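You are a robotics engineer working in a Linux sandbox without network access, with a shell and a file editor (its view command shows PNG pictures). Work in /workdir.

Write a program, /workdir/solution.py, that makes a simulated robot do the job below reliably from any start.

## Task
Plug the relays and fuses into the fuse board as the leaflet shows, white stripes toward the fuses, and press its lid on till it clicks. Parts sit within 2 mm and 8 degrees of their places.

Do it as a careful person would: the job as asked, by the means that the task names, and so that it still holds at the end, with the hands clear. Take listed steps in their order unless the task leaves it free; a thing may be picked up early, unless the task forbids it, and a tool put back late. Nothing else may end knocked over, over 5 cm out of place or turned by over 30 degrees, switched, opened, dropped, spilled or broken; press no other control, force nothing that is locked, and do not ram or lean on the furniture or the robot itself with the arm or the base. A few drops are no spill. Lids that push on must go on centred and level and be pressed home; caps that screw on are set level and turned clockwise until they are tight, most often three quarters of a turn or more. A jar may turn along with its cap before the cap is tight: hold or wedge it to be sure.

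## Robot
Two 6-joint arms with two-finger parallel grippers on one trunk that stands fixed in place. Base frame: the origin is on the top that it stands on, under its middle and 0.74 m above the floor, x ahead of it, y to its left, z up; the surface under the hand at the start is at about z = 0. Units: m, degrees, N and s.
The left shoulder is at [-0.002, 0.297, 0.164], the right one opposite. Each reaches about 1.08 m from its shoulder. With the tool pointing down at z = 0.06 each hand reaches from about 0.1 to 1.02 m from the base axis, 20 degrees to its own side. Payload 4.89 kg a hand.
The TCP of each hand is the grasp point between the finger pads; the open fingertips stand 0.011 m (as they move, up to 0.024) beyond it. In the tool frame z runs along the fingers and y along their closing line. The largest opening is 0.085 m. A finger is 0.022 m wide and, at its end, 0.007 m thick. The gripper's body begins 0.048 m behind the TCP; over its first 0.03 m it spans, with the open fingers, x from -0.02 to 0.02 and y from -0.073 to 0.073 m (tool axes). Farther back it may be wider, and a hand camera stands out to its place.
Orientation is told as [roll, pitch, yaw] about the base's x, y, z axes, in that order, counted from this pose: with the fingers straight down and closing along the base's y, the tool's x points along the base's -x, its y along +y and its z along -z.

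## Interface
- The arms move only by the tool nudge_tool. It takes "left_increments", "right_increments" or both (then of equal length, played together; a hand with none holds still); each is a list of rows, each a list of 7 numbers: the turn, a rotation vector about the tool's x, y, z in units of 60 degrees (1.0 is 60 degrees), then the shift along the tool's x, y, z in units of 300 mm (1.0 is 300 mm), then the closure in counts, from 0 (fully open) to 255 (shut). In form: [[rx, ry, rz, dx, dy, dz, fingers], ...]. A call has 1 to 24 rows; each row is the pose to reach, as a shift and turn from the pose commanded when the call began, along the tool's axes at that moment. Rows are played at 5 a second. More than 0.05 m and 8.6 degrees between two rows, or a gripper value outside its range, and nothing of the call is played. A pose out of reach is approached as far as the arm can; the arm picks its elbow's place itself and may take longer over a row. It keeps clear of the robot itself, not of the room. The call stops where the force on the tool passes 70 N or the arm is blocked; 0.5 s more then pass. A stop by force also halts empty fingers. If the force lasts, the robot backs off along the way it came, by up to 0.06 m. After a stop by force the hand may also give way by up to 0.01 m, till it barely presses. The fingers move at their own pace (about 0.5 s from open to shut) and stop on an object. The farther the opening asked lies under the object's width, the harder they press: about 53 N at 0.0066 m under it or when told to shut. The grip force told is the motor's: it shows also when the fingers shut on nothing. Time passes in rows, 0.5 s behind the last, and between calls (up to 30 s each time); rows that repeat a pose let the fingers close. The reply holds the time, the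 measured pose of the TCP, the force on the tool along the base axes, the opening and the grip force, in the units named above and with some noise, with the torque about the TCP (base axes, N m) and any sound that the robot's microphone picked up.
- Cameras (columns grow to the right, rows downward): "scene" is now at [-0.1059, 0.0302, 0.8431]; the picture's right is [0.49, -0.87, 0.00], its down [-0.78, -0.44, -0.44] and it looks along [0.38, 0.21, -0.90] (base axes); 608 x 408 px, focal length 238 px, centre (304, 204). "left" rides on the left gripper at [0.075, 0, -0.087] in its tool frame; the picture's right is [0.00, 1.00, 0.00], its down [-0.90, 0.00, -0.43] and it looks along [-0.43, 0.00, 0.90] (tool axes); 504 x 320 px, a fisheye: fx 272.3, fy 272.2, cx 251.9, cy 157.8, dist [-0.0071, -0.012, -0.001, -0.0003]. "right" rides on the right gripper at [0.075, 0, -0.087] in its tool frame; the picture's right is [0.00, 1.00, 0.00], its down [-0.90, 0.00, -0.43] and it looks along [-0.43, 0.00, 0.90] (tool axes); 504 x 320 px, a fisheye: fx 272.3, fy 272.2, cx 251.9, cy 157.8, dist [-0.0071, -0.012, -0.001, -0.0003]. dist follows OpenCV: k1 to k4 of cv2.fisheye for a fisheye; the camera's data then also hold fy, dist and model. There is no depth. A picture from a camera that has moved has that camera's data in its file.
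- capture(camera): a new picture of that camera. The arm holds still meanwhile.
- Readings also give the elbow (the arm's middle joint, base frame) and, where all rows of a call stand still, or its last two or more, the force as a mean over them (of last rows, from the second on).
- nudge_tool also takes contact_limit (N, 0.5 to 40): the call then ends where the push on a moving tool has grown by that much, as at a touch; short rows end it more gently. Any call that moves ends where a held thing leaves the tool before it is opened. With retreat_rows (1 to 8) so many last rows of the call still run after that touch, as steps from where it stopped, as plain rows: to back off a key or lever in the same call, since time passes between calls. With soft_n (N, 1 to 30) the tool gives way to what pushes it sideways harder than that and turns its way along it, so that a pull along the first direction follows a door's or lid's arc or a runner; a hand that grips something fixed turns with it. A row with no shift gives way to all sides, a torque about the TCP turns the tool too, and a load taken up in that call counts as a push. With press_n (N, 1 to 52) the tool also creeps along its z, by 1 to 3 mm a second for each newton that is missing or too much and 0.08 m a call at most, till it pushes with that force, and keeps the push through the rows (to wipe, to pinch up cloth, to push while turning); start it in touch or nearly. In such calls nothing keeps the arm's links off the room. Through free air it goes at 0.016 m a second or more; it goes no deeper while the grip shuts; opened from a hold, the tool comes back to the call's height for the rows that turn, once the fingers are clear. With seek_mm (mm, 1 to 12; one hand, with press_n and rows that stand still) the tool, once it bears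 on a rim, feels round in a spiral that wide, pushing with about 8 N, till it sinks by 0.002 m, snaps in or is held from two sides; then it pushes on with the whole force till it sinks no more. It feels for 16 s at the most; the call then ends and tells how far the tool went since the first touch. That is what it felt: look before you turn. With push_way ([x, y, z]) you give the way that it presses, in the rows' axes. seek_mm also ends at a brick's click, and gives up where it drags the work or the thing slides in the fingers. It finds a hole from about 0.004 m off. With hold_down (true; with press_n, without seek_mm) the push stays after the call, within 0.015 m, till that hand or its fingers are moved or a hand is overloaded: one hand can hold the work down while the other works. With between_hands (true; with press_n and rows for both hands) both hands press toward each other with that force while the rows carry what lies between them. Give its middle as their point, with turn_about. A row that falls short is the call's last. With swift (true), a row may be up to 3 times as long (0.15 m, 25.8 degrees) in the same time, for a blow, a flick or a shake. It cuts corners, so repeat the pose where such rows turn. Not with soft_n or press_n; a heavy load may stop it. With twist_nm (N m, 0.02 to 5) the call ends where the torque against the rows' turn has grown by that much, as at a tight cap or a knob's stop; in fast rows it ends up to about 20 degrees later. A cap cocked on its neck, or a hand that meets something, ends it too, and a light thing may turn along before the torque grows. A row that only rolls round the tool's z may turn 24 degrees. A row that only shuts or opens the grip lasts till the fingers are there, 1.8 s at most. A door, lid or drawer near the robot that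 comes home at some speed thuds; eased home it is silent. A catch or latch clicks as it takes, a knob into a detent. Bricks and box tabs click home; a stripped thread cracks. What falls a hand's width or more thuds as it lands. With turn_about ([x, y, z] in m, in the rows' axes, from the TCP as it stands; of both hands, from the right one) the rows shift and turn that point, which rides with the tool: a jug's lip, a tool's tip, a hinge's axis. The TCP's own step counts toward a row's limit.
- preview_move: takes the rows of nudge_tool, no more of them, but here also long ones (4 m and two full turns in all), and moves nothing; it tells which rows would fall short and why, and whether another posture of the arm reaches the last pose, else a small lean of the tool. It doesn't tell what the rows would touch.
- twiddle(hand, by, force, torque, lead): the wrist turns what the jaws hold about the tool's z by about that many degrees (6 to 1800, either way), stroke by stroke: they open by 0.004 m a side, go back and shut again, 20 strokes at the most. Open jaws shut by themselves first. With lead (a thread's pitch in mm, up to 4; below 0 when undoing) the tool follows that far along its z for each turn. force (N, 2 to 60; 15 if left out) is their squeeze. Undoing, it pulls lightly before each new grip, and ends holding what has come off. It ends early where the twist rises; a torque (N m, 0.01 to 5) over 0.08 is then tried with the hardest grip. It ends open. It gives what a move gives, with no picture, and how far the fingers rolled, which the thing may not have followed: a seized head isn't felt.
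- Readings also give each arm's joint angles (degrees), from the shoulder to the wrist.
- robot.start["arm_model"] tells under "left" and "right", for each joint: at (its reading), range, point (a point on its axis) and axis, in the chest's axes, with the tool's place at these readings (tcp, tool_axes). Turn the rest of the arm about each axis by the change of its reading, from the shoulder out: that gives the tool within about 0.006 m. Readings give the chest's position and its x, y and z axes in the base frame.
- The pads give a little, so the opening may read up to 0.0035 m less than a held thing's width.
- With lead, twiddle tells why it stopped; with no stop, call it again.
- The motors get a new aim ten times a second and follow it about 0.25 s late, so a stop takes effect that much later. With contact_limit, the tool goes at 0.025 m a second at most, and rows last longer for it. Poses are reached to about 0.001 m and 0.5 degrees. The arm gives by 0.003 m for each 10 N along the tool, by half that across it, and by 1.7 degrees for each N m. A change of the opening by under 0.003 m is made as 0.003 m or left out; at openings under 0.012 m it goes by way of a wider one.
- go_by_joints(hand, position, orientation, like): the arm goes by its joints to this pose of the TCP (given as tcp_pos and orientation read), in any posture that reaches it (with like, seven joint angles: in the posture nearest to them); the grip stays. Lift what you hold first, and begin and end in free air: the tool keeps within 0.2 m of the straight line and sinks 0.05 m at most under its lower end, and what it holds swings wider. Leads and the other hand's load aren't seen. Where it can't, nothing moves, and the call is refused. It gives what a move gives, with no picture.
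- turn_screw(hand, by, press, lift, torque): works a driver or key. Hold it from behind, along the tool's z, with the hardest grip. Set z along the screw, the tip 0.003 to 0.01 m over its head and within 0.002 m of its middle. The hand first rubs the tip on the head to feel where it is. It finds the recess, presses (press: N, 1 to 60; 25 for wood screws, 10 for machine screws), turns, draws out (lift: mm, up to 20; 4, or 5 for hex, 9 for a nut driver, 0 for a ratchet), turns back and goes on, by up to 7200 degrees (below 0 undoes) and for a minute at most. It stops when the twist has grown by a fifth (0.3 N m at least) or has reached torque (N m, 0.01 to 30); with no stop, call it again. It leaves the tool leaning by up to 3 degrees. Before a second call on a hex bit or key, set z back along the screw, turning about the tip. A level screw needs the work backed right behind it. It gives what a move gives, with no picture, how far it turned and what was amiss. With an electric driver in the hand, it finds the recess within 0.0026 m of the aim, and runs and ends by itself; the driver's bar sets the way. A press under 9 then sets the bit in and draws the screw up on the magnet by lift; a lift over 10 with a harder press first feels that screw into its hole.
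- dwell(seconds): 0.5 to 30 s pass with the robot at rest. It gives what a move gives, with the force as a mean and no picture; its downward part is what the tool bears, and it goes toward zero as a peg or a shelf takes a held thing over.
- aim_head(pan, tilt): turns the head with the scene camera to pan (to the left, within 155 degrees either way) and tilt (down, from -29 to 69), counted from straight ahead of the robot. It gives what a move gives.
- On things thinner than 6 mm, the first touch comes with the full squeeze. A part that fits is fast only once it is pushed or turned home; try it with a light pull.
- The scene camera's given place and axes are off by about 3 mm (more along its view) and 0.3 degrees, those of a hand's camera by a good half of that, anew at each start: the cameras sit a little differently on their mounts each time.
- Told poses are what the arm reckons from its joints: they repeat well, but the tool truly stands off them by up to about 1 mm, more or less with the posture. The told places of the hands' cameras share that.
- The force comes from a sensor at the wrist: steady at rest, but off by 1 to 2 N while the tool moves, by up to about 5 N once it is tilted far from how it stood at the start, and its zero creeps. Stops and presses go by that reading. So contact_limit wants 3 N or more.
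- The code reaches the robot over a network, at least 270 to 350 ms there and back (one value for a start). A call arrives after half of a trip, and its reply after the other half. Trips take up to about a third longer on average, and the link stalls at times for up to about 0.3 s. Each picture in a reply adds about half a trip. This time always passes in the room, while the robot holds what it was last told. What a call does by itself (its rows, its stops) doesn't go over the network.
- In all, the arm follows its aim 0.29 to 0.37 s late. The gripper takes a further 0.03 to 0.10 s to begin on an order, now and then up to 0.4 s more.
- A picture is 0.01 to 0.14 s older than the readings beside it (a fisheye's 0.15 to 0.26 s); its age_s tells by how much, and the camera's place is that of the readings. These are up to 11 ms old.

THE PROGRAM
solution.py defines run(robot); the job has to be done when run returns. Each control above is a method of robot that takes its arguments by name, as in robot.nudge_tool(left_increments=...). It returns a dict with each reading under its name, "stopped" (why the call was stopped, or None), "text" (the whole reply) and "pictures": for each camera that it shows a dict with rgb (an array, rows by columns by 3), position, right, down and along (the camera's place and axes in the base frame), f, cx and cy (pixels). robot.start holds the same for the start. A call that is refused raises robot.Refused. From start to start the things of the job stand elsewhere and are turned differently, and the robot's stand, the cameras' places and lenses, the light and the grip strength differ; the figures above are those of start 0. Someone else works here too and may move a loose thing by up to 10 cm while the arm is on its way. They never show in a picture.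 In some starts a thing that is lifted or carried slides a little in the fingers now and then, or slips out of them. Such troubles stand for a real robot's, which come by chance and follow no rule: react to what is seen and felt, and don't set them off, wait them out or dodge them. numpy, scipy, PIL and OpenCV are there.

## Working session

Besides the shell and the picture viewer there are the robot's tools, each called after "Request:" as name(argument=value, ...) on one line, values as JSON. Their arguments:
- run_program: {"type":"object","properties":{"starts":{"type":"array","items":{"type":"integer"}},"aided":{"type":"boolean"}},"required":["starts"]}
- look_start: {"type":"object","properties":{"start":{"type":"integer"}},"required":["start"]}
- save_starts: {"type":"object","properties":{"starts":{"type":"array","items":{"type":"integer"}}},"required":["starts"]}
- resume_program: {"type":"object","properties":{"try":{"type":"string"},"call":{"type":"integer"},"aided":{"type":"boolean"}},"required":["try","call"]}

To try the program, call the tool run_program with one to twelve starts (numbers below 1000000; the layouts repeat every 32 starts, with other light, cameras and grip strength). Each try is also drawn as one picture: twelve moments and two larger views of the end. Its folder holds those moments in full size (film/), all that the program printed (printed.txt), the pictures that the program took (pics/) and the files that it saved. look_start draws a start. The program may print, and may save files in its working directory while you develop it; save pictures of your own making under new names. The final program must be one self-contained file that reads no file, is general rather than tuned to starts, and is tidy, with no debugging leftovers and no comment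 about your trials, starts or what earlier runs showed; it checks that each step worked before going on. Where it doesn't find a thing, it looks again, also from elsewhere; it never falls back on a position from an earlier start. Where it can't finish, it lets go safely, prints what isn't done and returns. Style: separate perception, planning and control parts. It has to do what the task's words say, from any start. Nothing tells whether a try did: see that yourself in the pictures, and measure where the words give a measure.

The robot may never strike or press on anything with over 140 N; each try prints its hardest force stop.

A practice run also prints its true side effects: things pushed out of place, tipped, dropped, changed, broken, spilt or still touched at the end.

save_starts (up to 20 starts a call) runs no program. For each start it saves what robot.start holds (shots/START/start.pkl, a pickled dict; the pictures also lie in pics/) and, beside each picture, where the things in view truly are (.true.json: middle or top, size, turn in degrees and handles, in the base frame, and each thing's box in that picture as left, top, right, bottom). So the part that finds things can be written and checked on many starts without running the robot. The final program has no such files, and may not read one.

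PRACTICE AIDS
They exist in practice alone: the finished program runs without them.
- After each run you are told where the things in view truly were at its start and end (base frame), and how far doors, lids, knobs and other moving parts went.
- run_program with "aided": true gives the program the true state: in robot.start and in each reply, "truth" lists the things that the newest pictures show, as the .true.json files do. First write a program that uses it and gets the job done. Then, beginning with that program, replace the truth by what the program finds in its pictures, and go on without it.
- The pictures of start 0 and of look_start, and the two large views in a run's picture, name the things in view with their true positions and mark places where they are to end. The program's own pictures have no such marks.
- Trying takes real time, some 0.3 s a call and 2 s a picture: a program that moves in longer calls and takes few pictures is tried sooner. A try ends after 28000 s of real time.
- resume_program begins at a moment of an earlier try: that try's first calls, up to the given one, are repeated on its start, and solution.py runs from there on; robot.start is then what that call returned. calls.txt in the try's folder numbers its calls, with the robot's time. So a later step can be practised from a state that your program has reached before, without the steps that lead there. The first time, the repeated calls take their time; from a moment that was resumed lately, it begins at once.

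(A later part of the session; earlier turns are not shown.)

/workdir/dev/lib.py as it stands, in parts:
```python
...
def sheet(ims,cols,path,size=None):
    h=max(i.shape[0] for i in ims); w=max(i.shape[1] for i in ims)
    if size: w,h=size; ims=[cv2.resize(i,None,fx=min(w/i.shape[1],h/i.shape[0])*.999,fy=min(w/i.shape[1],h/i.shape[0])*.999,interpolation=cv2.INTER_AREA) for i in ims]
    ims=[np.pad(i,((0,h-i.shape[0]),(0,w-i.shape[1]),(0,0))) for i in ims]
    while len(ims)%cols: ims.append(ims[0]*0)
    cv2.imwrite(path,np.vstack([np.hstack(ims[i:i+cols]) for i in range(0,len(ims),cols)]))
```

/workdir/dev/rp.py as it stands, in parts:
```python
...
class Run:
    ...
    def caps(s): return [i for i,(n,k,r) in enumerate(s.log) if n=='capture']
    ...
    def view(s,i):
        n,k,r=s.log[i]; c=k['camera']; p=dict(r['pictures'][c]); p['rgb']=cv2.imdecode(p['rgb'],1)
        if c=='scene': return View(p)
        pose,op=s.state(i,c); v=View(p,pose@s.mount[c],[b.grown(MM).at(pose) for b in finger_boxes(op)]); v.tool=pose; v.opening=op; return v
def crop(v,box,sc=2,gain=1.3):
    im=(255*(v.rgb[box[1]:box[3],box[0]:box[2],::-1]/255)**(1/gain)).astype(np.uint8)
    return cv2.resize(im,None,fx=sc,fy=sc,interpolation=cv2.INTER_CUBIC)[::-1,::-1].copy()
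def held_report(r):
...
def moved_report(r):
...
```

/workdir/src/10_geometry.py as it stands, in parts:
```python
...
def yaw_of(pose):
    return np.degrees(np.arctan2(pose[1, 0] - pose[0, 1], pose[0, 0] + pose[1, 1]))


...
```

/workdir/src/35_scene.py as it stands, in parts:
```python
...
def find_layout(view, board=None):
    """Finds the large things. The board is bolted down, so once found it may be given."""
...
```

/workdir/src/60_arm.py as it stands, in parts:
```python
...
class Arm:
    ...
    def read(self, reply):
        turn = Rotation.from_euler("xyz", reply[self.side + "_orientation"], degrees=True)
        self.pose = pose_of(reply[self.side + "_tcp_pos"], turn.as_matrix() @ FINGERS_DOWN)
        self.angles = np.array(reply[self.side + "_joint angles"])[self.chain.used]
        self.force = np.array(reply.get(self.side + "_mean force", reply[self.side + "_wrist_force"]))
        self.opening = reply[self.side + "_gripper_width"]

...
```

Request:
run_program(starts=[5,6,7,8,9,10,11,12,13,14,15,16], aided=true)

```text
start 5: the program ran to its end; ended at 581 s after 314 calls; force stops 0; side effects: none; picture: runs/017_start5/film.png
truly, at the start (base frame, m): large blue fuse middle [0.043, -0.202, 0.022], turned -127.0 degrees; large yellow fuse middle [0.114, -0.208, 0.022], turned -127.0 degrees; large red fuse middle [0.09, -0.142, 0.022], turned -127.0 degrees; large orange fuse middle [0.066, -0.172, 0.022], turned -127.0 degrees; small blue fuse middle [0.137, -0.178, 0.021], turned -127.0 degrees; black relay middle [0.017, 0.198, 0.026], turned -113.0 degrees; grey relay middle [0.096, 0.23, 0.026], turned -113.0 degrees; green relay middle [0.04, 0.253, 0.026], turned -113.0 degrees; black relay middle [0.072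, 0.174, 0.026], turned -113.0 degrees; clear lid middle [0.228, 0.231, 0.032], turned -89.0 degrees; fuse board leaflet middle [0.457, 0.031, 0.133], turned -100.0 degrees; fuse block middle [0.079, -0.205, 0.009], turned -127.0 degrees
truly, at the end (base frame, m): large blue fuse middle [0.157, 0.072, 0.045], turned -90.0 degrees; large yellow fuse middle [0.157, 0.049, 0.045], turned -90.0 degrees; large red fuse middle [0.157, 0.026, 0.046], turned -90.0 degrees; large green fuse middle [0.157, 0.003, 0.045], turned -90.0 degrees; large orange fuse middle [0.157, -0.02, 0.045], turned -90.0 degrees; small yellow fuse middle [0.157, -0.041, 0.044], turned -90.0 degrees; small red fuse middle [0.157, -0.06, 0.043], turned -90.0 degrees; small blue fuse middle [0.157, -0.079, 0.043], turned -90.0 degrees; black relay middle [0.207, 0.066, 0.048], turned -90.0 degrees; grey relay middle [0.207, 0.022, 0.048], turned -90.0 degrees; green relay middle [0.207, -0.022, 0.048], turned -90.0 degrees; black relay middle [0.207, -0.066, 0.048], turned -90.0 degrees; clear lid middle [0.18, 0.0, 0.064], turned -90.0 degrees

start 6: the program ran to its end; ended at 349 s after 204 calls; force stops 0; side effects: fb fuse is still touched; picture: runs/017_start6/film.png
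truly, at the start (base frame, m): large blue fuse middle [0.018, -0.201, 0.022], turned -94.0 degrees; large yellow fuse middle [0.081, -0.167, 0.022], turned -94.0 degrees; large red fuse middle [0.023, -0.126, 0.022], turned -94.0 degrees; large green fuse middle [0.076, -0.243, 0.022], turned -94.0 degrees; large orange fuse middle [0.021, -0.164, 0.022], turned -94.0 degrees; black relay middle [0.008, 0.147, 0.026], turned -92.0 degrees; grey relay middle [0.07, 0.205, 0.026], turned -92.0 degrees; green relay middle [0.01, 0.207, 0.026], turned -92.0 degrees; black relay middle [0.068, 0.145, 0.026], turned -92.0 degrees; clear lid middle [0.238, 0.193, 0.032], turned -88.0 degrees; fuse board leaflet middle [0.433, -0.073, 0.133], turned -96.0 degrees
truly, at the end (base frame, m): large blue fuse middle [0.018, -0.201, 0.022], turned -94.0 degrees; large yellow fuse middle [0.157, -0.01, 0.057], turned -90.0 degrees; large red fuse middle [0.157, -0.024, 0.044], turned -90.0 degrees; large green fuse middle [0.157, -0.047, 0.045], turned -90.0 degrees; large orange fuse middle [0.157, -0.07, 0.046], turned -90.0 degrees; black relay middle [0.207, 0.016, 0.048], turned -90.0 degrees; grey relay middle [0.207, -0.028, 0.048], turned -90.0 degrees; green relay middle [0.207, -0.072, 0.048], turned -90.0 degrees; black relay middle [0.207, -0.116, 0.048], turned -90.0 degrees; clear lid middle [0.238, 0.193, 0.032], turned -88.0 degrees; fuse block middle [0.049, -0.184, 0.009], turned -94.0 degrees; relay block middle [0.039, 0.176, 0.009], turned -92.0 degrees; fuse board leaflet middle [0.433, -0.073, 0.133], turned -96.0 degrees
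raight(self.aim, goal, count), **options)
    ~~~~~~~~~~~^^^^^^^^^^^^^^^^^^^^^^^^^^^^^^^^^^^^^^^^^^^^
  File "solution.py", line 889, in follow
    raise Trouble(f"the {self.side} arm did not get there: {stopped or 'it fell short'}")
<run_path>.Trouble: the left arm did not get there: it fell short

start 7: the program ran to its end; ended at 549 s after 307 calls; force stops 0; side effects: none; picture: runs/017_start7/film.png
truly, at the start (base frame, m): large blue fuse middle [0.052, -0.191, 0.022], turned -69.0 degrees; large yellow fuse middle [0.094, -0.134, 0.022], turned -69.0 degrees; large red fuse middle [0.025, -0.12, 0.022], turned -69.0 degrees; large green fuse middle [0.121, -0.205, 0.022], turned -69.0 degrees; large orange fuse middle [0.038, -0.155, 0.022], turned -69.0 degrees; black relay middle [0.076, 0.198, 0.026], turned -56.0 degrees; green relay middle [0.042, 0.248, 0.026], turned -56.0 degrees; black relay middle [0.126, 0.232, 0.026], turned -56.0 degrees; clear lid middle [0.257, 0.258, 0.032], turned -95.0 degrees; fuse board leaflet middle [0.494, -0.093, 0.133], turned -90.0 degrees
truly, at the end (base frame, m): large blue fuse middle [0.157, 0.072, 0.044], turned -90.0 degrees; large yellow fuse middle [0.157, 0.049, 0.044], turned -90.0 degrees; large red fuse middle [0.157, 0.026, 0.046], turned -90.0 degrees; large green fuse middle [0.157, 0.003, 0.045], turned -90.0 degrees; large orange fuse middle [0.157, -0.02, 0.044], turned -90.0 degrees; small yellow fuse middle [0.157, -0.041, 0.044], turned -90.0 degrees; small red fuse middle [0.157, -0.06, 0.043], turned -90.0 degrees; small blue fuse middle [0.157, -0.079, 0.043], turned -90.0 degrees; black relay middle [0.207, 0.066, 0.048], turned -90.0 degrees; grey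 relay middle [0.207, 0.022, 0.048], turned -90.0 degrees; green relay middle [0.207, -0.022, 0.048], turned -90.0 degrees; black relay middle [0.207, -0.066, 0.048], turned -90.0 degrees; clear lid middle [0.18, 0.0, 0.064], turned -90.0 degrees

start 8: the program ran to its end; ended at 542 s after 302 calls; force stops 0; side effects: none; picture: runs/017_start8/film.png
truly, at the start (base frame, m): large blue fuse middle [0.173, -0.278, 0.022], turned -117.0 degrees; large yellow fuse middle [0.244, -0.271, 0.022], turned -117.0 degrees; large red fuse middle [0.207, -0.21, 0.022], turned -117.0 degrees; large green fuse middle [0.21, -0.339, 0.022], turned -117.0 degrees; large orange fuse middle [0.19, -0.244, 0.022], turned -117.0 degrees; small yellow fuse middle [0.227, -0.305, 0.021], turned -117.0 degrees; small red fuse middle [0.156, -0.312, 0.021], turned -117.0 degrees; small blue fuse middle [0.261, -0.237, 0.021], turned -117.0 degrees; black relay middle [0.044, 0.185, 0.026], turned -97.0 degrees; grey relay middle [0.112, 0.237, 0.026], turned -97.0 degrees; green relay middle [0.052, 0.245, 0.026], turned -97.0 degrees; black relay middle [0.104, 0.177, 0.026], turned -97.0 degrees; clear lid middle [0.298, 0.249, 0.032], turned -86.0 degrees; fuse board leaflet middle [0.426, -0.097, 0.133], turned -89.0 degrees; fuse block middle [0.208, -0.275, 0.009], turned -117.0 degrees
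truly, at the end (base frame, m): large blue fuse middle [0.157, 0.072, 0.045], turned -90.0 degrees; large yellow fuse middle [0.157, 0.049, 0.045], turned -90.0 degrees; large red fuse middle [0.157, 0.026, 0.045], turned -90.0 degrees; large green fuse middle [0.157, 0.003, 0.045], turned -90.0 degrees; large orange fuse middle [0.157, -0.02, 0.044], turned -90.0 degrees; small yellow fuse middle [0.157, -0.041, 0.043], turned -90.0 degrees; small red fuse middle [0.157, -0.06, 0.043], turned -90.0 degrees; small blue fuse middle [0.157, -0.079, 0.043], turned -90.0 degrees; black relay middle [0.207, 0.066, 0.048], turned -90.0 degrees; grey relay middle [0.207, 0.022, 0.048], turned -90.0 degrees; green relay middle [0.207, -0.022, 0.048], turned -90.0 degrees; black relay middle [0.207, -0.066, 0.048], turned -90.0 degrees; clear lid middle [0.18, 0.0, 0.064], turned -90.0 degrees

start 9: the program ran to its end; ended at 586 s after 309 calls; force stops 0; side effects: none; picture: runs/017_start9/film.png
truly, at the start (base frame, m): large blue fuse middle [0.183, -0.261, 0.022], turned -54.0 degrees; large yellow fuse middle [0.209, -0.195, 0.022], turned -54.0 degrees; large red fuse middle [0.138, -0.2, 0.022], turned -54.0 degrees; large green fuse middle [0.254, -0.256, 0.022], turned -54.0 degrees; large orange fuse middle [0.16, -0.23, 0.022], turned -54.0 degrees; small yellow fuse middle [0.231, -0.226, 0.021], turned -54.0 degrees; small red fuse middle [0.205, -0.292, 0.021], turned -54.0 degrees; small blue fuse middle [0.186, -0.164, 0.021], turned -54.0 degrees; black relay middle [0.017, 0.155, 0.026], turned -123.0 degrees; grey relay middle [0.1, 0.172, 0.026], turned -123.0 degrees; green relay middle [0.05, 0.205, 0.026], turned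 -123.0 degrees; black relay middle [0.067, 0.122, 0.026], turned -123.0 degrees; clear lid middle [0.254, 0.271, 0.032], turned -76.0 degrees; fuse board leaflet middle [0.484, -0.012, 0.133], turned -87.0 degrees; fuse block middle [0.196, -0.228, 0.009], turned -54.0 degrees
truly, at the end (base frame, m): large blue fuse middle [0.157, 0.072, 0.045], turned -90.0 degrees; large yellow fuse middle [0.157, 0.049, 0.044], turned -90.0 degrees; large red fuse middle [0.157, 0.026, 0.045], turned -90.0 degrees; large green fuse middle [0.157, 0.003, 0.045], turned -90.0 degrees; large orange fuse middle [0.157, -0.02, 0.044], turned -90.0 degrees; small yellow fuse middle [0.157, -0.041, 0.043], turned -90.0 degrees; small red fuse middle [0.157, -0.06, 0.043], turned -90.0 degrees; small blue fuse middle [0.157, -0.079, 0.043], turned -90.0 degrees; black relay middle [0.207, 0.066, 0.048], turned -90.0 degrees; grey relay middle [0.207, 0.022, 0.048], turned -90.0 degrees; green relay middle [0.207, -0.022, 0.048], turned -90.0 degrees; black relay middle [0.207, -0.066, 0.048], turned -90.0 degrees; clear lid middle [0.18, 0.0, 0.064], turned -90.0 degrees

start 10: the program ran to its end; ended at 789 s after 366 calls; force stops 0; side effects: none; picture: runs/017_start10/film.png
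truly, at the start (base frame, m): large blue fuse middle [0.198, -0.309, 0.022], turned -95.0 degrees; large yellow fuse middle [0.261, -0.277, 0.022], turned -95.0 degrees; large red fuse middle [0.205, -0.233, 0.022], turned -95.0 degrees; large green fuse middle [0.254, -0.352, 0.022], turned -95.0 degrees; large orange fuse middle [0.201, -0.271, 0.022], turned -95.0 degrees; small yellow fuse middle [0.257, -0.314, 0.021], turned -95.0 degrees; small red fuse middle [0.194, -0.347, 0.021], turned -95.0 degrees; small blue fuse middle [0.264, -0.239, 0.021], turned -95.0 degrees; black relay middle [0.034, 0.135, 0.026], turned -114.0 degrees; grey relay middle [0.113, 0.166, 0.026], turned -114.0 degrees; green relay middle [0.058, 0.19, 0.026], turned -114.0 degrees; black relay middle [0.089, 0.111, 0.026], turned -114.0 degrees; clear lid middle [0.252, 0.271, 0.032], turned -101.0 degrees; fuse board leaflet middle [0.482, 0.018, 0.133], turned -98.0 degrees; fuse block middle [0.229, -0.293, 0.009], turned -95.0 degrees
truly, at the end (base frame, m): large blue fuse middle [0.198, -0.309, 0.022], turned -95.0 degrees; large yellow fuse middle [0.261, -0.277, 0.022], turned -95.0 degrees; large red fuse middle [0.205, -0.233, 0.022], turned -95.0 degrees; large green fuse middle [0.254, -0.352, 0.022], turned -95.0 degrees; large orange fuse middle [0.201, -0.271, 0.022], turned -95.0 degrees; small yellow fuse middle [0.257, -0.314, 0.021], turned -95.0 degrees; small red fuse middle [0.194, -0.347, 0.021], turned -95.0 degrees; small blue fuse middle [0.264, -0.239, 0.021], turned -95.0 degrees; black relay middle [0.207, 0.066, 0.048], turned -90.0 degrees; grey relay middle [0.207, 0.022, 0.048], turned -90.0 degrees; green relay middle [0.207, -0.022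, 0.048], turned -90.0 degrees; black relay middle [0.207, -0.066, 0.048], turned -90.0 degrees; clear lid middle [0.18, 0.0, 0.064], turned -90.0 degrees

start 11: the program ran to its end; ended at 574 s after 323 calls; force stops 0; side effects: none; picture: runs/017_start11/film.png
truly, at the start (base frame, m): large blue fuse middle [0.125, -0.259, 0.022], turned -124.0 degrees; large yellow fuse middle [0.196, -0.261, 0.022], turned -124.0 degrees; large red fuse middle [0.167, -0.196, 0.022], turned -124.0 degrees; large green fuse middle [0.153, -0.324, 0.022], turned -124.0 degrees; large orange fuse middle [0.146, -0.228, 0.022], turned -124.0 degrees; small yellow fuse middle [0.174, -0.293, 0.021], turned -124.0 degrees; small red fuse middle [0.103, -0.291, 0.021], turned -124.0 degrees; small blue fuse middle [0.217, -0.23, 0.021], turned -124.0 degrees; black relay middle [0.066, 0.214, 0.026], turned -94.0 degrees; grey relay middle [0.13, 0.269, 0.026], turned -94.0 degrees; green relay middle [0.07, 0.274, 0.026], turned -94.0 degrees; black relay middle [0.126, 0.21, 0.026], turned -94.0 degrees; clear lid middle [0.243, 0.259, 0.032], turned -89.0 degrees; fuse board leaflet middle [0.466, -0.046, 0.133], turned -83.0 degrees; fuse block middle [0.16, -0.26, 0.009], turned -124.0 degrees
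truly, at the end (base frame, m): large blue fuse middle [0.157, 0.072, 0.046], turned -90.0 degrees; large yellow fuse middle [0.157, 0.049, 0.044], turned -90.0 degrees; large red fuse middle [0.157, 0.026, 0.045], turned -90.0 degrees; large green fuse middle [0.157, 0.003, 0.045], turned -90.0 degrees; large orange fuse middle [0.157, -0.02, 0.044], turned -90.0 degrees; small yellow fuse middle [0.157, -0.041, 0.043], turned -90.0 degrees; small red fuse middle [0.158, -0.057, 0.043], turned 73.0 degrees; small blue fuse middle [0.157, -0.079, 0.043], turned -90.0 degrees; black relay middle [0.207, 0.066, 0.048], turned -90.0 degrees; grey relay middle [0.207, 0.022, 0.048], turned -90.0 degrees; green relay middle [0.207, -0.022, 0.048], turned -90.0 degrees; black relay middle [0.207, -0.066, 0.048], turned -90.0 degrees; clear lid middle [0.18, 0.0, 0.064], turned -90.0 degrees

start 12: the program ran to its end; ended at 527 s after 292 calls; force stops 0; side effects: fb lid is still touched; picture: runs/017_start12/film.png
truly, at the start (base frame, m): large blue fuse middle [0.037, -0.192, 0.022], turned -93.0 degrees; large yellow fuse middle [0.099, -0.158, 0.022], turned -93.0 degrees; large red fuse middle [0.041, -0.116, 0.022], turned -93.0 degrees; large green fuse middle [0.095, -0.233, 0.022], turned -93.0 degrees; large orange fuse middle [0.039, -0.154, 0.022], turned -93.0 degrees; black relay middle [0.024, 0.205, 0.026], turned -76.0 degrees; green relay middle [0.01, 0.264, 0.026], turned -76.0 degrees; black relay middle [0.082, 0.22, 0.026], turned -76.0 degrees; clear lid middle [0.27, 0.274, 0.032], turned -58.0 degrees; fuse board leaflet middle [0.39, -0.08, 0.133], turned -82.0 degrees
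truly, at the end (base frame, m): large blue fuse middle [0.157, 0.072, 0.045], turned -90.0 degrees; large yellow fuse middle [0.157, 0.049, 0.046], turned -90.0 degrees; large red fuse middle [0.157, 0.026, 0.044], turned -90.0 degrees; large green fuse middle [0.157, 0.003, 0.044], turned -90.0 degrees; large orange fuse middle [0.157, -0.02, 0.044], turned -90.0 degrees; small yellow fuse middle [0.157, -0.041, 0.043], turned -90.0 degrees; small red fuse middle [0.157, -0.06, 0.043], turned -90.0 degrees; small blue fuse middle [0.157, -0.079, 0.043], turned -90.0 degrees; black relay middle [0.207, 0.066, 0.048], turned -90.0 degrees; grey relay middle [0.207, 0.022, 0.048], turned -90.0 degrees; green relay middle [0.207, -0.022, 0.048], turned -90.0 degrees; black relay middle [0.207, -0.066, 0.048], turned -90.0 degrees; clear lid middle [0.27, 0.274, 0.038], turned -58.0 degrees; relay block middle [0.046, 0.242, 0.009], turned -76.0 degrees; scrap tray middle [0.225, 0.595, 0.015], turned -90.0 degrees; fuse board leaflet middle [0.39, -0.08, 0.133], turned -82.0 degrees
rse(arm.load.pose), but=self.lid if shape == LID else None)
    ~~~~~~~~~~~^^^^^^^^^^^^^^^^^^^^^^^^^^^^^^^^^^^^^^^^^^^^^^^^^^^^^^^^^^^^^^^^^^^^^^^^^^^^^^^^^^^^^^^^^^
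  File "solution.py", line 1007, in travel
    raise Trouble("no clear way for the arm")
<run_path>.Trouble: no clear way for the arm

start 13: the program ran to its end; ended at 576 s after 309 calls; force stops 0; side effects: none; picture: runs/017_start13/film.png
truly, at the start (base frame, m): large blue fuse middle [0.054, -0.199, 0.022], turned -62.0 degrees; large yellow fuse middle [0.089, -0.138, 0.022], turned -62.0 degrees; large red fuse middle [0.019, -0.132, 0.022], turned -62.0 degrees; large green fuse middle [0.125, -0.205, 0.022], turned -62.0 degrees; large orange fuse middle [0.036, -0.166, 0.022], turned -62.0 degrees; black relay middle [0.069, 0.154, 0.026], turned -92.0 degrees; grey relay middle [0.131, 0.212, 0.026], turned -92.0 degrees; green relay middle [0.071, 0.214, 0.026], turned -92.0 degrees; black relay middle [0.129, 0.152, 0.026], turned -92.0 degrees; clear lid middle [0.25, 0.258, 0.032], turned -85.0 degrees; fuse board leaflet middle [0.462, -0.125, 0.133], turned -70.0 degrees
truly, at the end (base frame, m): large blue fuse middle [0.157, 0.063, 0.053], turned -90.0 degrees; large yellow fuse middle [0.157, 0.049, 0.044], turned -90.0 degrees; large red fuse middle [0.157, 0.026, 0.044], turned -90.0 degrees; large green fuse middle [0.157, 0.003, 0.045], turned -90.0 degrees; large orange fuse middle [0.157, -0.02, 0.045], turned -90.0 degrees; small yellow fuse middle [0.157, -0.041, 0.043], turned -90.0 degrees; small red fuse middle [0.157, -0.06, 0.043], turned -90.0 degrees; small blue fuse middle [0.157, -0.079, 0.043], turned -90.0 degrees; black relay middle [0.207, 0.066, 0.048], turned -90.0 degrees; grey relay middle [0.207, 0.022, 0.048], turned -90.0 degrees; green relay middle [0.207, -0.022, 0.048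], turned -90.0 degrees; black relay middle [0.207, -0.066, 0.048], turned -90.0 degrees; clear lid middle [0.18, 0.0, 0.064], turned -90.0 degrees

start 14: the program ran to its end; ended at 564 s after 314 calls; force stops 0; side effects: none; picture: runs/017_start14/film.png
truly, at the start (base frame, m): large blue fuse middle [0.041, -0.192, 0.022], turned -123.0 degrees; large yellow fuse middle [0.112, -0.192, 0.022], turned -123.0 degrees; large red fuse middle [0.082, -0.128, 0.022], turned -123.0 degrees; large orange fuse middle [0.061, -0.16, 0.022], turned -123.0 degrees; black relay middle [0.062, 0.211, 0.026], turned -87.0 degrees; grey relay middle [0.119, 0.274, 0.026], turned -87.0 degrees; black relay middle [0.122, 0.214, 0.026], turned -87.0 degrees; clear lid middle [0.263, 0.232, 0.032], turned -83.0 degrees; fuse board leaflet middle [0.481, 0.005, 0.133], turned -82.0 degrees
truly, at the end (base frame, m): large blue fuse middle [0.157, 0.072, 0.045], turned -90.0 degrees; large yellow fuse middle [0.157, 0.049, 0.044], turned -90.0 degrees; large red fuse middle [0.157, 0.026, 0.044], turned -90.0 degrees; large green fuse middle [0.157, 0.003, 0.044], turned -90.0 degrees; large orange fuse middle [0.157, -0.02, 0.044], turned -90.0 degrees; small yellow fuse middle [0.157, -0.041, 0.043], turned -90.0 degrees; small red fuse middle [0.157, -0.06, 0.043], turned -90.0 degrees; small blue fuse middle [0.157, -0.079, 0.043], turned -90.0 degrees; black relay middle [0.207, 0.066, 0.048], turned -90.0 degrees; grey relay middle [0.207, 0.022, 0.048], turned -90.0 degrees; green relay middle [0.207, -0.022, 0.048], turned -90.0 degrees; black relay middle [0.207, -0.066, 0.048], turned -90.0 degrees; clear lid middle [0.18, 0.0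, 0.064], turned -90.0 degrees

start 15: the program ran to its end; ended at 490 s after 290 calls; force stops 0; side effects: none; picture: runs/017_start15/film.png
truly, at the start (base frame, m): large blue fuse middle [0.09, -0.257, 0.022], turned -100.0 degrees; large yellow fuse middle [0.156, -0.231, 0.022], turned -100.0 degrees; large red fuse middle [0.104, -0.183, 0.022], turned -100.0 degrees; large green fuse middle [0.143, -0.305, 0.022], turned -100.0 degrees; large orange fuse middle [0.097, -0.22, 0.022], turned -100.0 degrees; small yellow fuse middle [0.149, -0.268, 0.021], turned -100.0 degrees; small red fuse middle [0.083, -0.295, 0.021], turned -100.0 degrees; small blue fuse middle [0.163, -0.193, 0.021], turned -100.0 degrees; black relay middle [0.04, 0.128, 0.026], turned -84.0 degrees; grey relay middle [0.093, 0.194, 0.026], turned -84.0 degrees; green relay middle [0.033, 0.188, 0.026], turned -84.0 degrees; black relay middle [0.099, 0.134, 0.026], turned -84.0 degrees; clear lid middle [0.313, 0.267, 0.032], turned -107.0 degrees; fuse board leaflet middle [0.398, -0.088, 0.133], turned -104.0 degrees; fuse block middle [0.123, -0.244, 0.009], turned -100.0 degrees
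truly, at the end (base frame, m): large blue fuse middle [0.157, 0.072, 0.045], turned -90.0 degrees; large yellow fuse middle [0.157, 0.049, 0.045], turned -90.0 degrees; large red fuse middle [0.157, 0.026, 0.045], turned -90.0 degrees; large green fuse middle [0.157, 0.003, 0.045], turned -90.0 degrees; large orange fuse middle [0.157, -0.02, 0.045], turned -90.0 degrees; small yellow fuse middle [0.157, -0.041, 0.044], turned -90.0 degrees; small red fuse middle [0.157, -0.06, 0.043], turned -90.0 degrees; small blue fuse middle [0.157, -0.079, 0.043], turned -90.0 degrees; black relay middle [0.207, 0.066, 0.048], turned -90.0 degrees; grey relay middle [0.207, 0.022, 0.048], turned -90.0 degrees; green relay middle [0.207, -0.022, 0.048], turned -90.0 degrees; black relay middle [0.207, -0.066, 0.048], turned -90.0 degrees; clear lid middle [0.313, 0.267, 0.032], turned -107.0 degrees; relay block middle [0.066, 0.161, 0.009], turned -84.0 degrees; scrap tray middle [0.225, 0.595, 0.015], turned -90.0 degrees; fuse board leaflet middle [0.398, -0.088, 0.133], turned -104.0 degrees
174, in run
    self.close_lid()
    ~~~~~~~~~~~~~~^^
  File "solution.py", line 1162, in close_lid
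    self.pick(self.lid, seat)
    ~~~~~~~~~^^^^^^^^^^^^^^^^
  File "solution.py", line 1106, in pick
    raise Trouble("it is no longer where it was")
<run_path>.Trouble: it is no longer where it was

start 16: the program ran to its end; ended at 591 s after 316 calls; force stops 0; side effects: none; picture: runs/017_start16/film.png
truly, at the start (base frame, m): large blue fuse middle [0.054, -0.215, 0.022], turned -74.0 degrees; large yellow fuse middle [0.102, -0.162, 0.022], turned -74.0 degrees; large red fuse middle [0.034, -0.142, 0.022], turned -74.0 degrees; large green fuse middle [0.122, -0.236, 0.022], turned -74.0 degrees; large orange fuse middle [0.044, -0.179, 0.022], turned -74.0 degrees; small yellow fuse middle [0.112, -0.199, 0.021], turned -74.0 degrees; small blue fuse middle [0.091, -0.126, 0.021], turned -74.0 degrees; black relay middle [0.014, 0.174, 0.026], turned -103.0 degrees; grey relay middle [0.086, 0.219, 0.026], turned -103.0 degrees; green relay middle [0.027, 0.232, 0.026], turned -103.0 degrees; black relay middle [0.072, 0.161, 0.026], turned -103.0 degrees; clear lid middle [0.211, 0.245, 0.032], turned -96.0 degrees; fuse board leaflet middle [0.47, 0.132, 0.133], turned -93.0 degrees
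truly, at the end (base frame, m): large blue fuse middle [0.157, 0.072, 0.045], turned -90.0 degrees; large yellow fuse middle [0.157, 0.049, 0.044], turned -90.0 degrees; large red fuse middle [0.157, 0.026, 0.044], turned -90.0 degrees; large green fuse middle [0.157, 0.003, 0.044], turned -90.0 degrees; large orange fuse middle [0.157, -0.02, 0.044], turned -90.0 degrees; small yellow fuse middle [0.157, -0.041, 0.043], turned -90.0 degrees; small red fuse middle [0.157, -0.06, 0.043], turned -90.0 degrees; small blue fuse middle [0.157, -0.079, 0.043], turned -90.0 degrees; black relay middle [0.207, 0.066, 0.048], turned -90.0 degrees; grey relay middle [0.207, 0.022, 0.048], turned -90.0 degrees; green relay middle [0.207, -0.022, 0.048], turned -90.0 degrees; black relay middle [0.207, -0.066, 0.048], turned -90.0 degrees; clear lid middle [0.18, 0.0, 0.064], turned -90.0 degrees
```

```bash
cd /workdir; for d in $(ls runs | grep ^017); do echo == $d $(grep -E "TROUBLE|SLID|REPLY|REFUSED|real|Error|Trouble:" runs/$d/trace.txt | cut -c1-150); done; python - <<'E'
exec(open('/workdir/dev/rp.py').read())
for n in range(5,17):
    np.set_printoptions(precision=1)
    r=Run('017_start%d'%n); h=held_report(r); print(n)
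    for a,b in zip(h,h[1:]):
        if a[1]==b[1] and b[0]-a[0]<9 and (np.abs(a[2]-b[2]).max()>1.3 or abs(a[3]-b[3])>1): print(a,b)
    np.set_printoptions(precision=3); moved_report(r)
E
```

```text
== 017_start10 [123] TROUBLE the block is no longer where it was [137] TROUBLE it is not in its block [151] TROUBLE it is not in its block [165] TROUBLE the block is no longer where it was [179] TROUBLE the block is no longer where it was [193] TROUBLE the block is no longer where it was [207] TROUBLE it is not in its block [221] TROUBLE the block is no longer where it was [235] TROUBLE the block is no longer where it was [249] TROUBLE the block is no longer where it was [263] TROUBLE the block is no longer where it was [277] TROUBLE the block is no longer where it was [291] TROUBLE the block is no longer where it was [305] TROUBLE the block is no longer where it was [319] TROUBLE it is not in its block [333] TROUBLE the block is no longer where it was real 1875 s
== 017_start11 [78] SLID [259] SLID real 1501 s
== 017_start12 <run_path>.Trouble: no clear way for the arm real 1412 s
== 017_start13 [214] SLID real 1502 s
== 017_start14 real 1491 s
== 017_start15 <run_path>.Trouble: it is no longer where it was real 1299 s
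== 017_start16 real 1528 s
== 017_start5 real 1517 s
== 017_start6 [202] SLID [203] TROUBLE the left arm did not get there: it fell short <run_path>.Trouble: the left arm did not get there: it fell short real 947 s
== 017_start7 real 1428 s
== 017_start8 real 1394 s
== 017_start9 real 1563 s
5
6
(58, 'grey relay', array([-1. ,  0.8, 23.7]), 0, 0) (62, 'grey relay', array([-1. , -0.3, 27.2]), 1, 0)
(179, 'large red fuse', array([-1.9,  0. , 26. ]), 0, 8) (183, 'large red fuse', array([-2.5,  0.3, 27.3]), 0, 8)
(197, 'large yellow fuse', array([ 1.1, -0.4, 25.5]), 0, 0) (201, 'large yellow fuse', array([ 0.9, -0.5, 32.2]), 0, 0)
(201, 'large yellow fuse', array([ 0.9, -0.5, 32.2]), 0, 0) (203, 'large yellow fuse', array([ 4.2, -0. , 31.1]), 3, 15)
7
  moved 21 clear lid (array([0.257, 0.258, 0.032]), -95.0, 18) [0.305 0.333 0.032] -96.0
8
9
(37, 'black relay', array([-0.1,  0.4, 25.3]), 0, 8) (41, 'black relay', array([-0.6,  0.6, 26.9]), 0, 8)
(57, 'grey relay', array([ 1.1, -0.3, 24. ]), 0, 0) (61, 'grey relay', array([ 0.9,  0.7, 26.1]), 0, 0)
(248, 'small red fuse', array([ 0.9, -1.1, 23.8]), 0, 0) (252, 'small red fuse', array([ 0.5,  0.2, 25.5]), 0, 0)
10
11
(73, 'green relay', array([-0.3, -0.1, 24.5]), 0, 0) (77, 'green relay', array([-0.3, -0.8, 27.4]), 1, 0)
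(134, 'large orange fuse', array([ 0.2, -0.2, 25.1]), 0, 0) (138, 'large orange fuse', array([ 0.9, -0.7, 27.7]), 0, 0)
(178, 'large red fuse', array([ 0. , -0.1, 25. ]), 0, 0) (182, 'large red fuse', array([-0.1, -0. , 27.9]), 0, 0)
12
13
14
  moved 49 clear lid (array([0.263, 0.232, 0.032]), -83.0, 45) [0.279 0.281 0.032] -83.0
15
16
(72, 'green relay', array([-0.5, -0.2, 23.4]), 0, 0) (76, 'green relay', array([-0.6,  0.1, 24.8]), 0, 0)
```

```bash
cd /workdir && sed -n '/^\[25[0-9]\]/,/^\[27[0-9]\]/p' runs/017_start11/trace.txt | head -16| cut -c1-130; echo; grep -E '^\[2(0[5-9]|1[0-9]|2[0-4])\]' runs/017_start13/trace.txt | cut -c1-130; echo; grep -E '^\[(19[89]|20[0-4])\]' runs/017_start6/trace.txt | cut -c1-130; echo; grep -E "block|hold" runs/017_start10/trace.txt | grep -v TROUBLE | sed -n 6,9p; grep -E "measure lid|hold lid" runs/017_start1[25]/trace.txt;  python - <<'E'
exec(open('/workdir/dev/rp.py').read())
ims=[]
for n,idx in ((11,(254,258)),(13,(209,213)),(6,(197,201)),(6,(58,62)),(11,(134,138))):
    r=Run('017_start%d'%n)
    for i in idx: ims.append(crop(r.view(i),(172,60,332,260),2))
sheet(ims,5,'tmp/a.png')
E
```

```text
[253] hold red 8.000 -90.000
[256] measure red [ 0.5  -0.72  0.   -0.   -0.   -0.14] 0.633 31 0.984
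[257] settle [ 0.14 -0.19  0.05]
[258] width 0.0192
[259] measure red [ 0.   -2.5   2.59  0.45  0.    0.  ] 0.424 14 0.162
[259] SLID
[263] measure red [-0.   -0.13 -0.38  1.7   0.    0.  ] 0.485 16 0.250
[264] settle [-0.43  0.1  -0.71]
[265] push -5 [ 0.33 -0.1   9.21] [-2.86  4.22 18.48] False None
[266] push 8 [ 0.43 -0.6   9.01] [-4.09  5.61 30.41] False None
[267] push 18 [ 0.43 -2.4   7.21] [-5.37 -0.14 34.55] False None
[268] push 28 [ 0.33 -4.    4.31] [-6.   -4.75 35.64] False None
[269] push 38 [ 0.43 -4.5   2.11] [-5.39 -6.33 37.91] False None
[270] push 48 [ 0.43 -5.1   0.01] [-6.92 -7.7  42.67] False None

[207] measure blue [ 0.45 -0.6  -0.    0.   -0.   -0.02] 0.807 67 0.939
[208] settle [ 0.13 -0.51 -0.52]
[209] width 0.0292
[210] measure blue [-0.   -0.52 -1.15 -0.14 -0.   -0.  ] 0.784 40 0.570
[214] measure blue [0.   2.33 2.79 5.13 0.   0.  ] 0.765 39 0.764
[214] SLID
[215] settle [-0.27  0.04 -1.1 ]
[216] push -22 [ 0.37 -0.14 15.8 ] [-4.04  5.25 23.19] False None
[217] push 8 [ 0.07 -1.64 14.7 ] [-8.81  7.7  49.68] False None
[218] push 18 [ 0.37 -2.54 13.8 ] [-9.97  5.1  56.81] False None
[222] measure blue [-0.82 -0.93  0.49  0.35 -0.24  0.06] 0.434 36 0.156
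[222] socket small 15 A fuse
[223] hold blue 0.0000 -90.000

[198] measure yellow [-0.   -0.6  -0.58 -0.07  0.    0.  ] 0.863 44 0.926
[202] measure yellow [ 0.    9.97  8.96 14.36  0.   -0.  ] 0.463 31 0.707
[202] SLID
[203] TROUBLE the left arm did not get there: it fell short

[123] block [0.07 0.15] -24.016 0.358
[137] block [0.08 0.15] 66.263 0.469
[151] block [0.07 0.15] 66.301 0.462
[165] block [0.07 0.15] -24.017 0.398
runs/017_start12/trace.txt:[284] hold lid 0.0000 90.000
runs/017_start12/trace.txt:[287] measure lid [-3.26 -2.24  0.   -0.   -0.   -0.32] 0.776 125 1
runs/017_start12/trace.txt:[291] measure lid [-0.   -0.18  0.11 -0.23 -0.    0.  ] 0.653 62 1
runs/017_start15/trace.txt:[287] hold lid 0.0000 90.000
runs/017_start15/trace.txt:[290] measure lid [-6.45 -5.27 -0.    0.   -0.    6.39] 0.123 18 1Traceback (most recent call last):
  File "<stdin>", line 5, in <module>
  File "<string>", line 25, in view
KeyError: 'camera'
```

View /workdir/tmp/a.png

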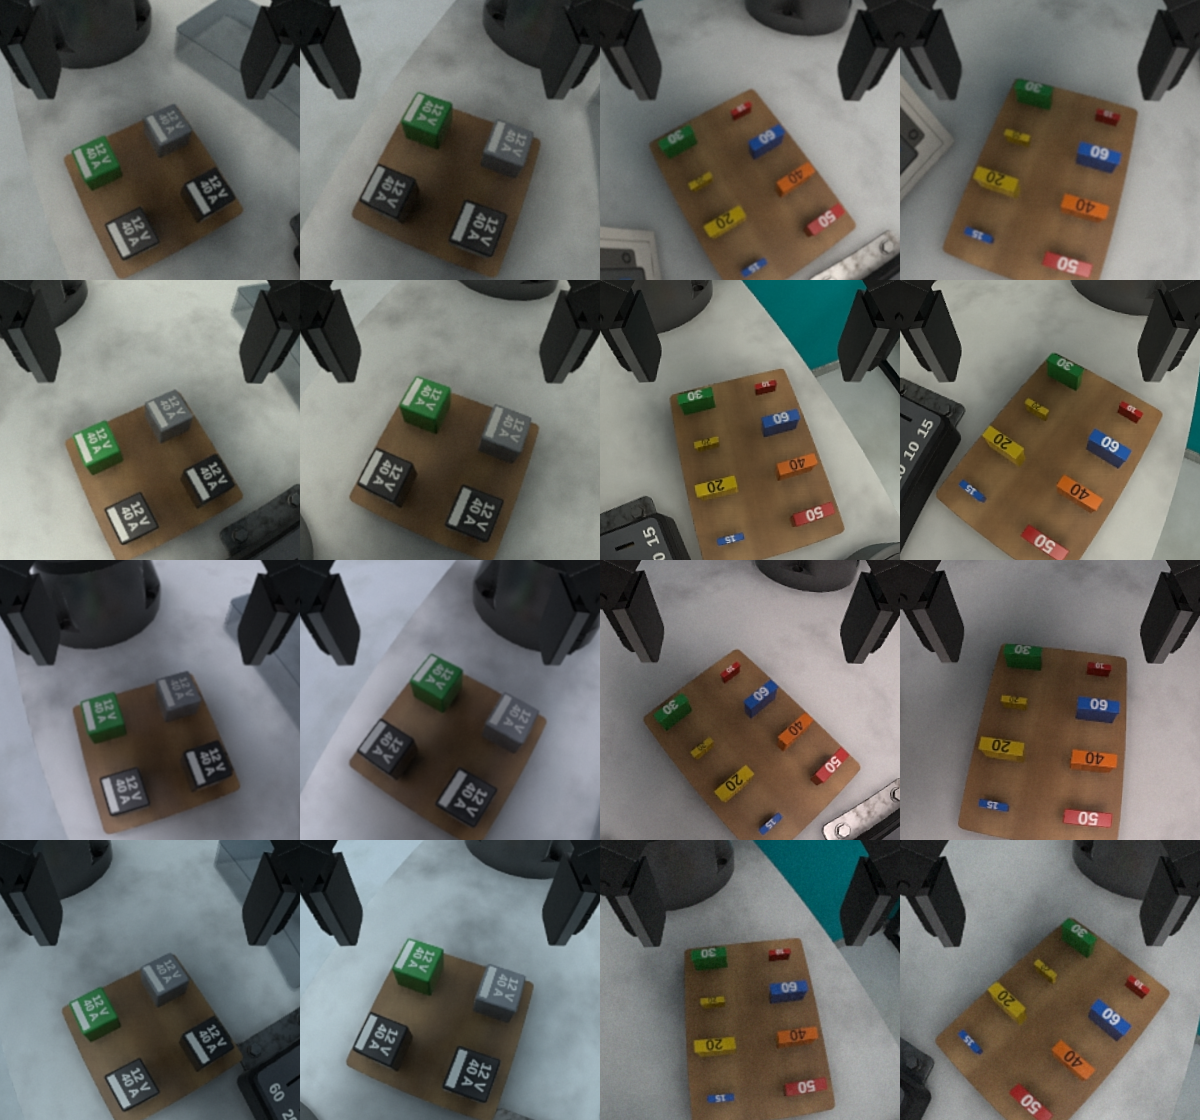

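```bash
cd /workdir && python - <<'E'
exec(open('/workdir/dev/rp.py').read())
ims=[]
for n,idx in ((11,(258,262)),(13,(209,213)),(6,(197,201)),(6,(58,62)),(11,(134,138))):
    r=Run('017_start%d'%n)
    for i in idx: ims.append(crop(r.view(i),(182,60,322,230),2))
sheet(ims,5,'tmp/a.png')
ims=[]
for n in (10,15,12):
    r=Run('017_start%d'%n); sc=[j for j in r.caps() if r.log[j][1]['camera']=='scene']
    v=r.view(sc[1] if n==10 else sc[-1]); L=find_layout(v)
    print(n,{k.shape.width:(p[:2,3],yaw_of(p)) for k,p in L.blocks.items()},L.lid[:2,3],yaw_of(L.lid),L.leaflet[:2,3],yaw_of(L.leaflet))
    ims.append(cv2.resize(v.rgb[60:300,170:470,::-1].astype(np.uint8),None,fx=1.7,fy=1.7,interpolation=cv2.INTER_CUBIC))
sheet(ims,3,'tmp/b.png')
E
```

```text
10 {0.11: (array([ 0.233, -0.264]), np.float64(-5.185618930536812)), 0.156: (array([0.074, 0.148]), np.float64(-24.006143534501316))} [0.252 0.269] -11.591473945862077 [0.484 0.011] -7.499999999999999
15 {0.11: (array([0.076, 0.16 ]), np.float64(6.218762263560606)), 0.156: (array([ 0.136, -0.247]), np.float64(-9.72010423122536))} [0.324 0.269] -16.751418794370355 [ 0.414 -0.09 ] -13.499999999999998
12 {0.11: (array([0.047, 0.243]), np.float64(14.038479347372713)), 0.156: (array([ 0.072, -0.176]), np.float64(-2.6124299003355653))} [0.272 0.277] 32.60444439116259 [ 0.396 -0.081] 7.499999999999999
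```

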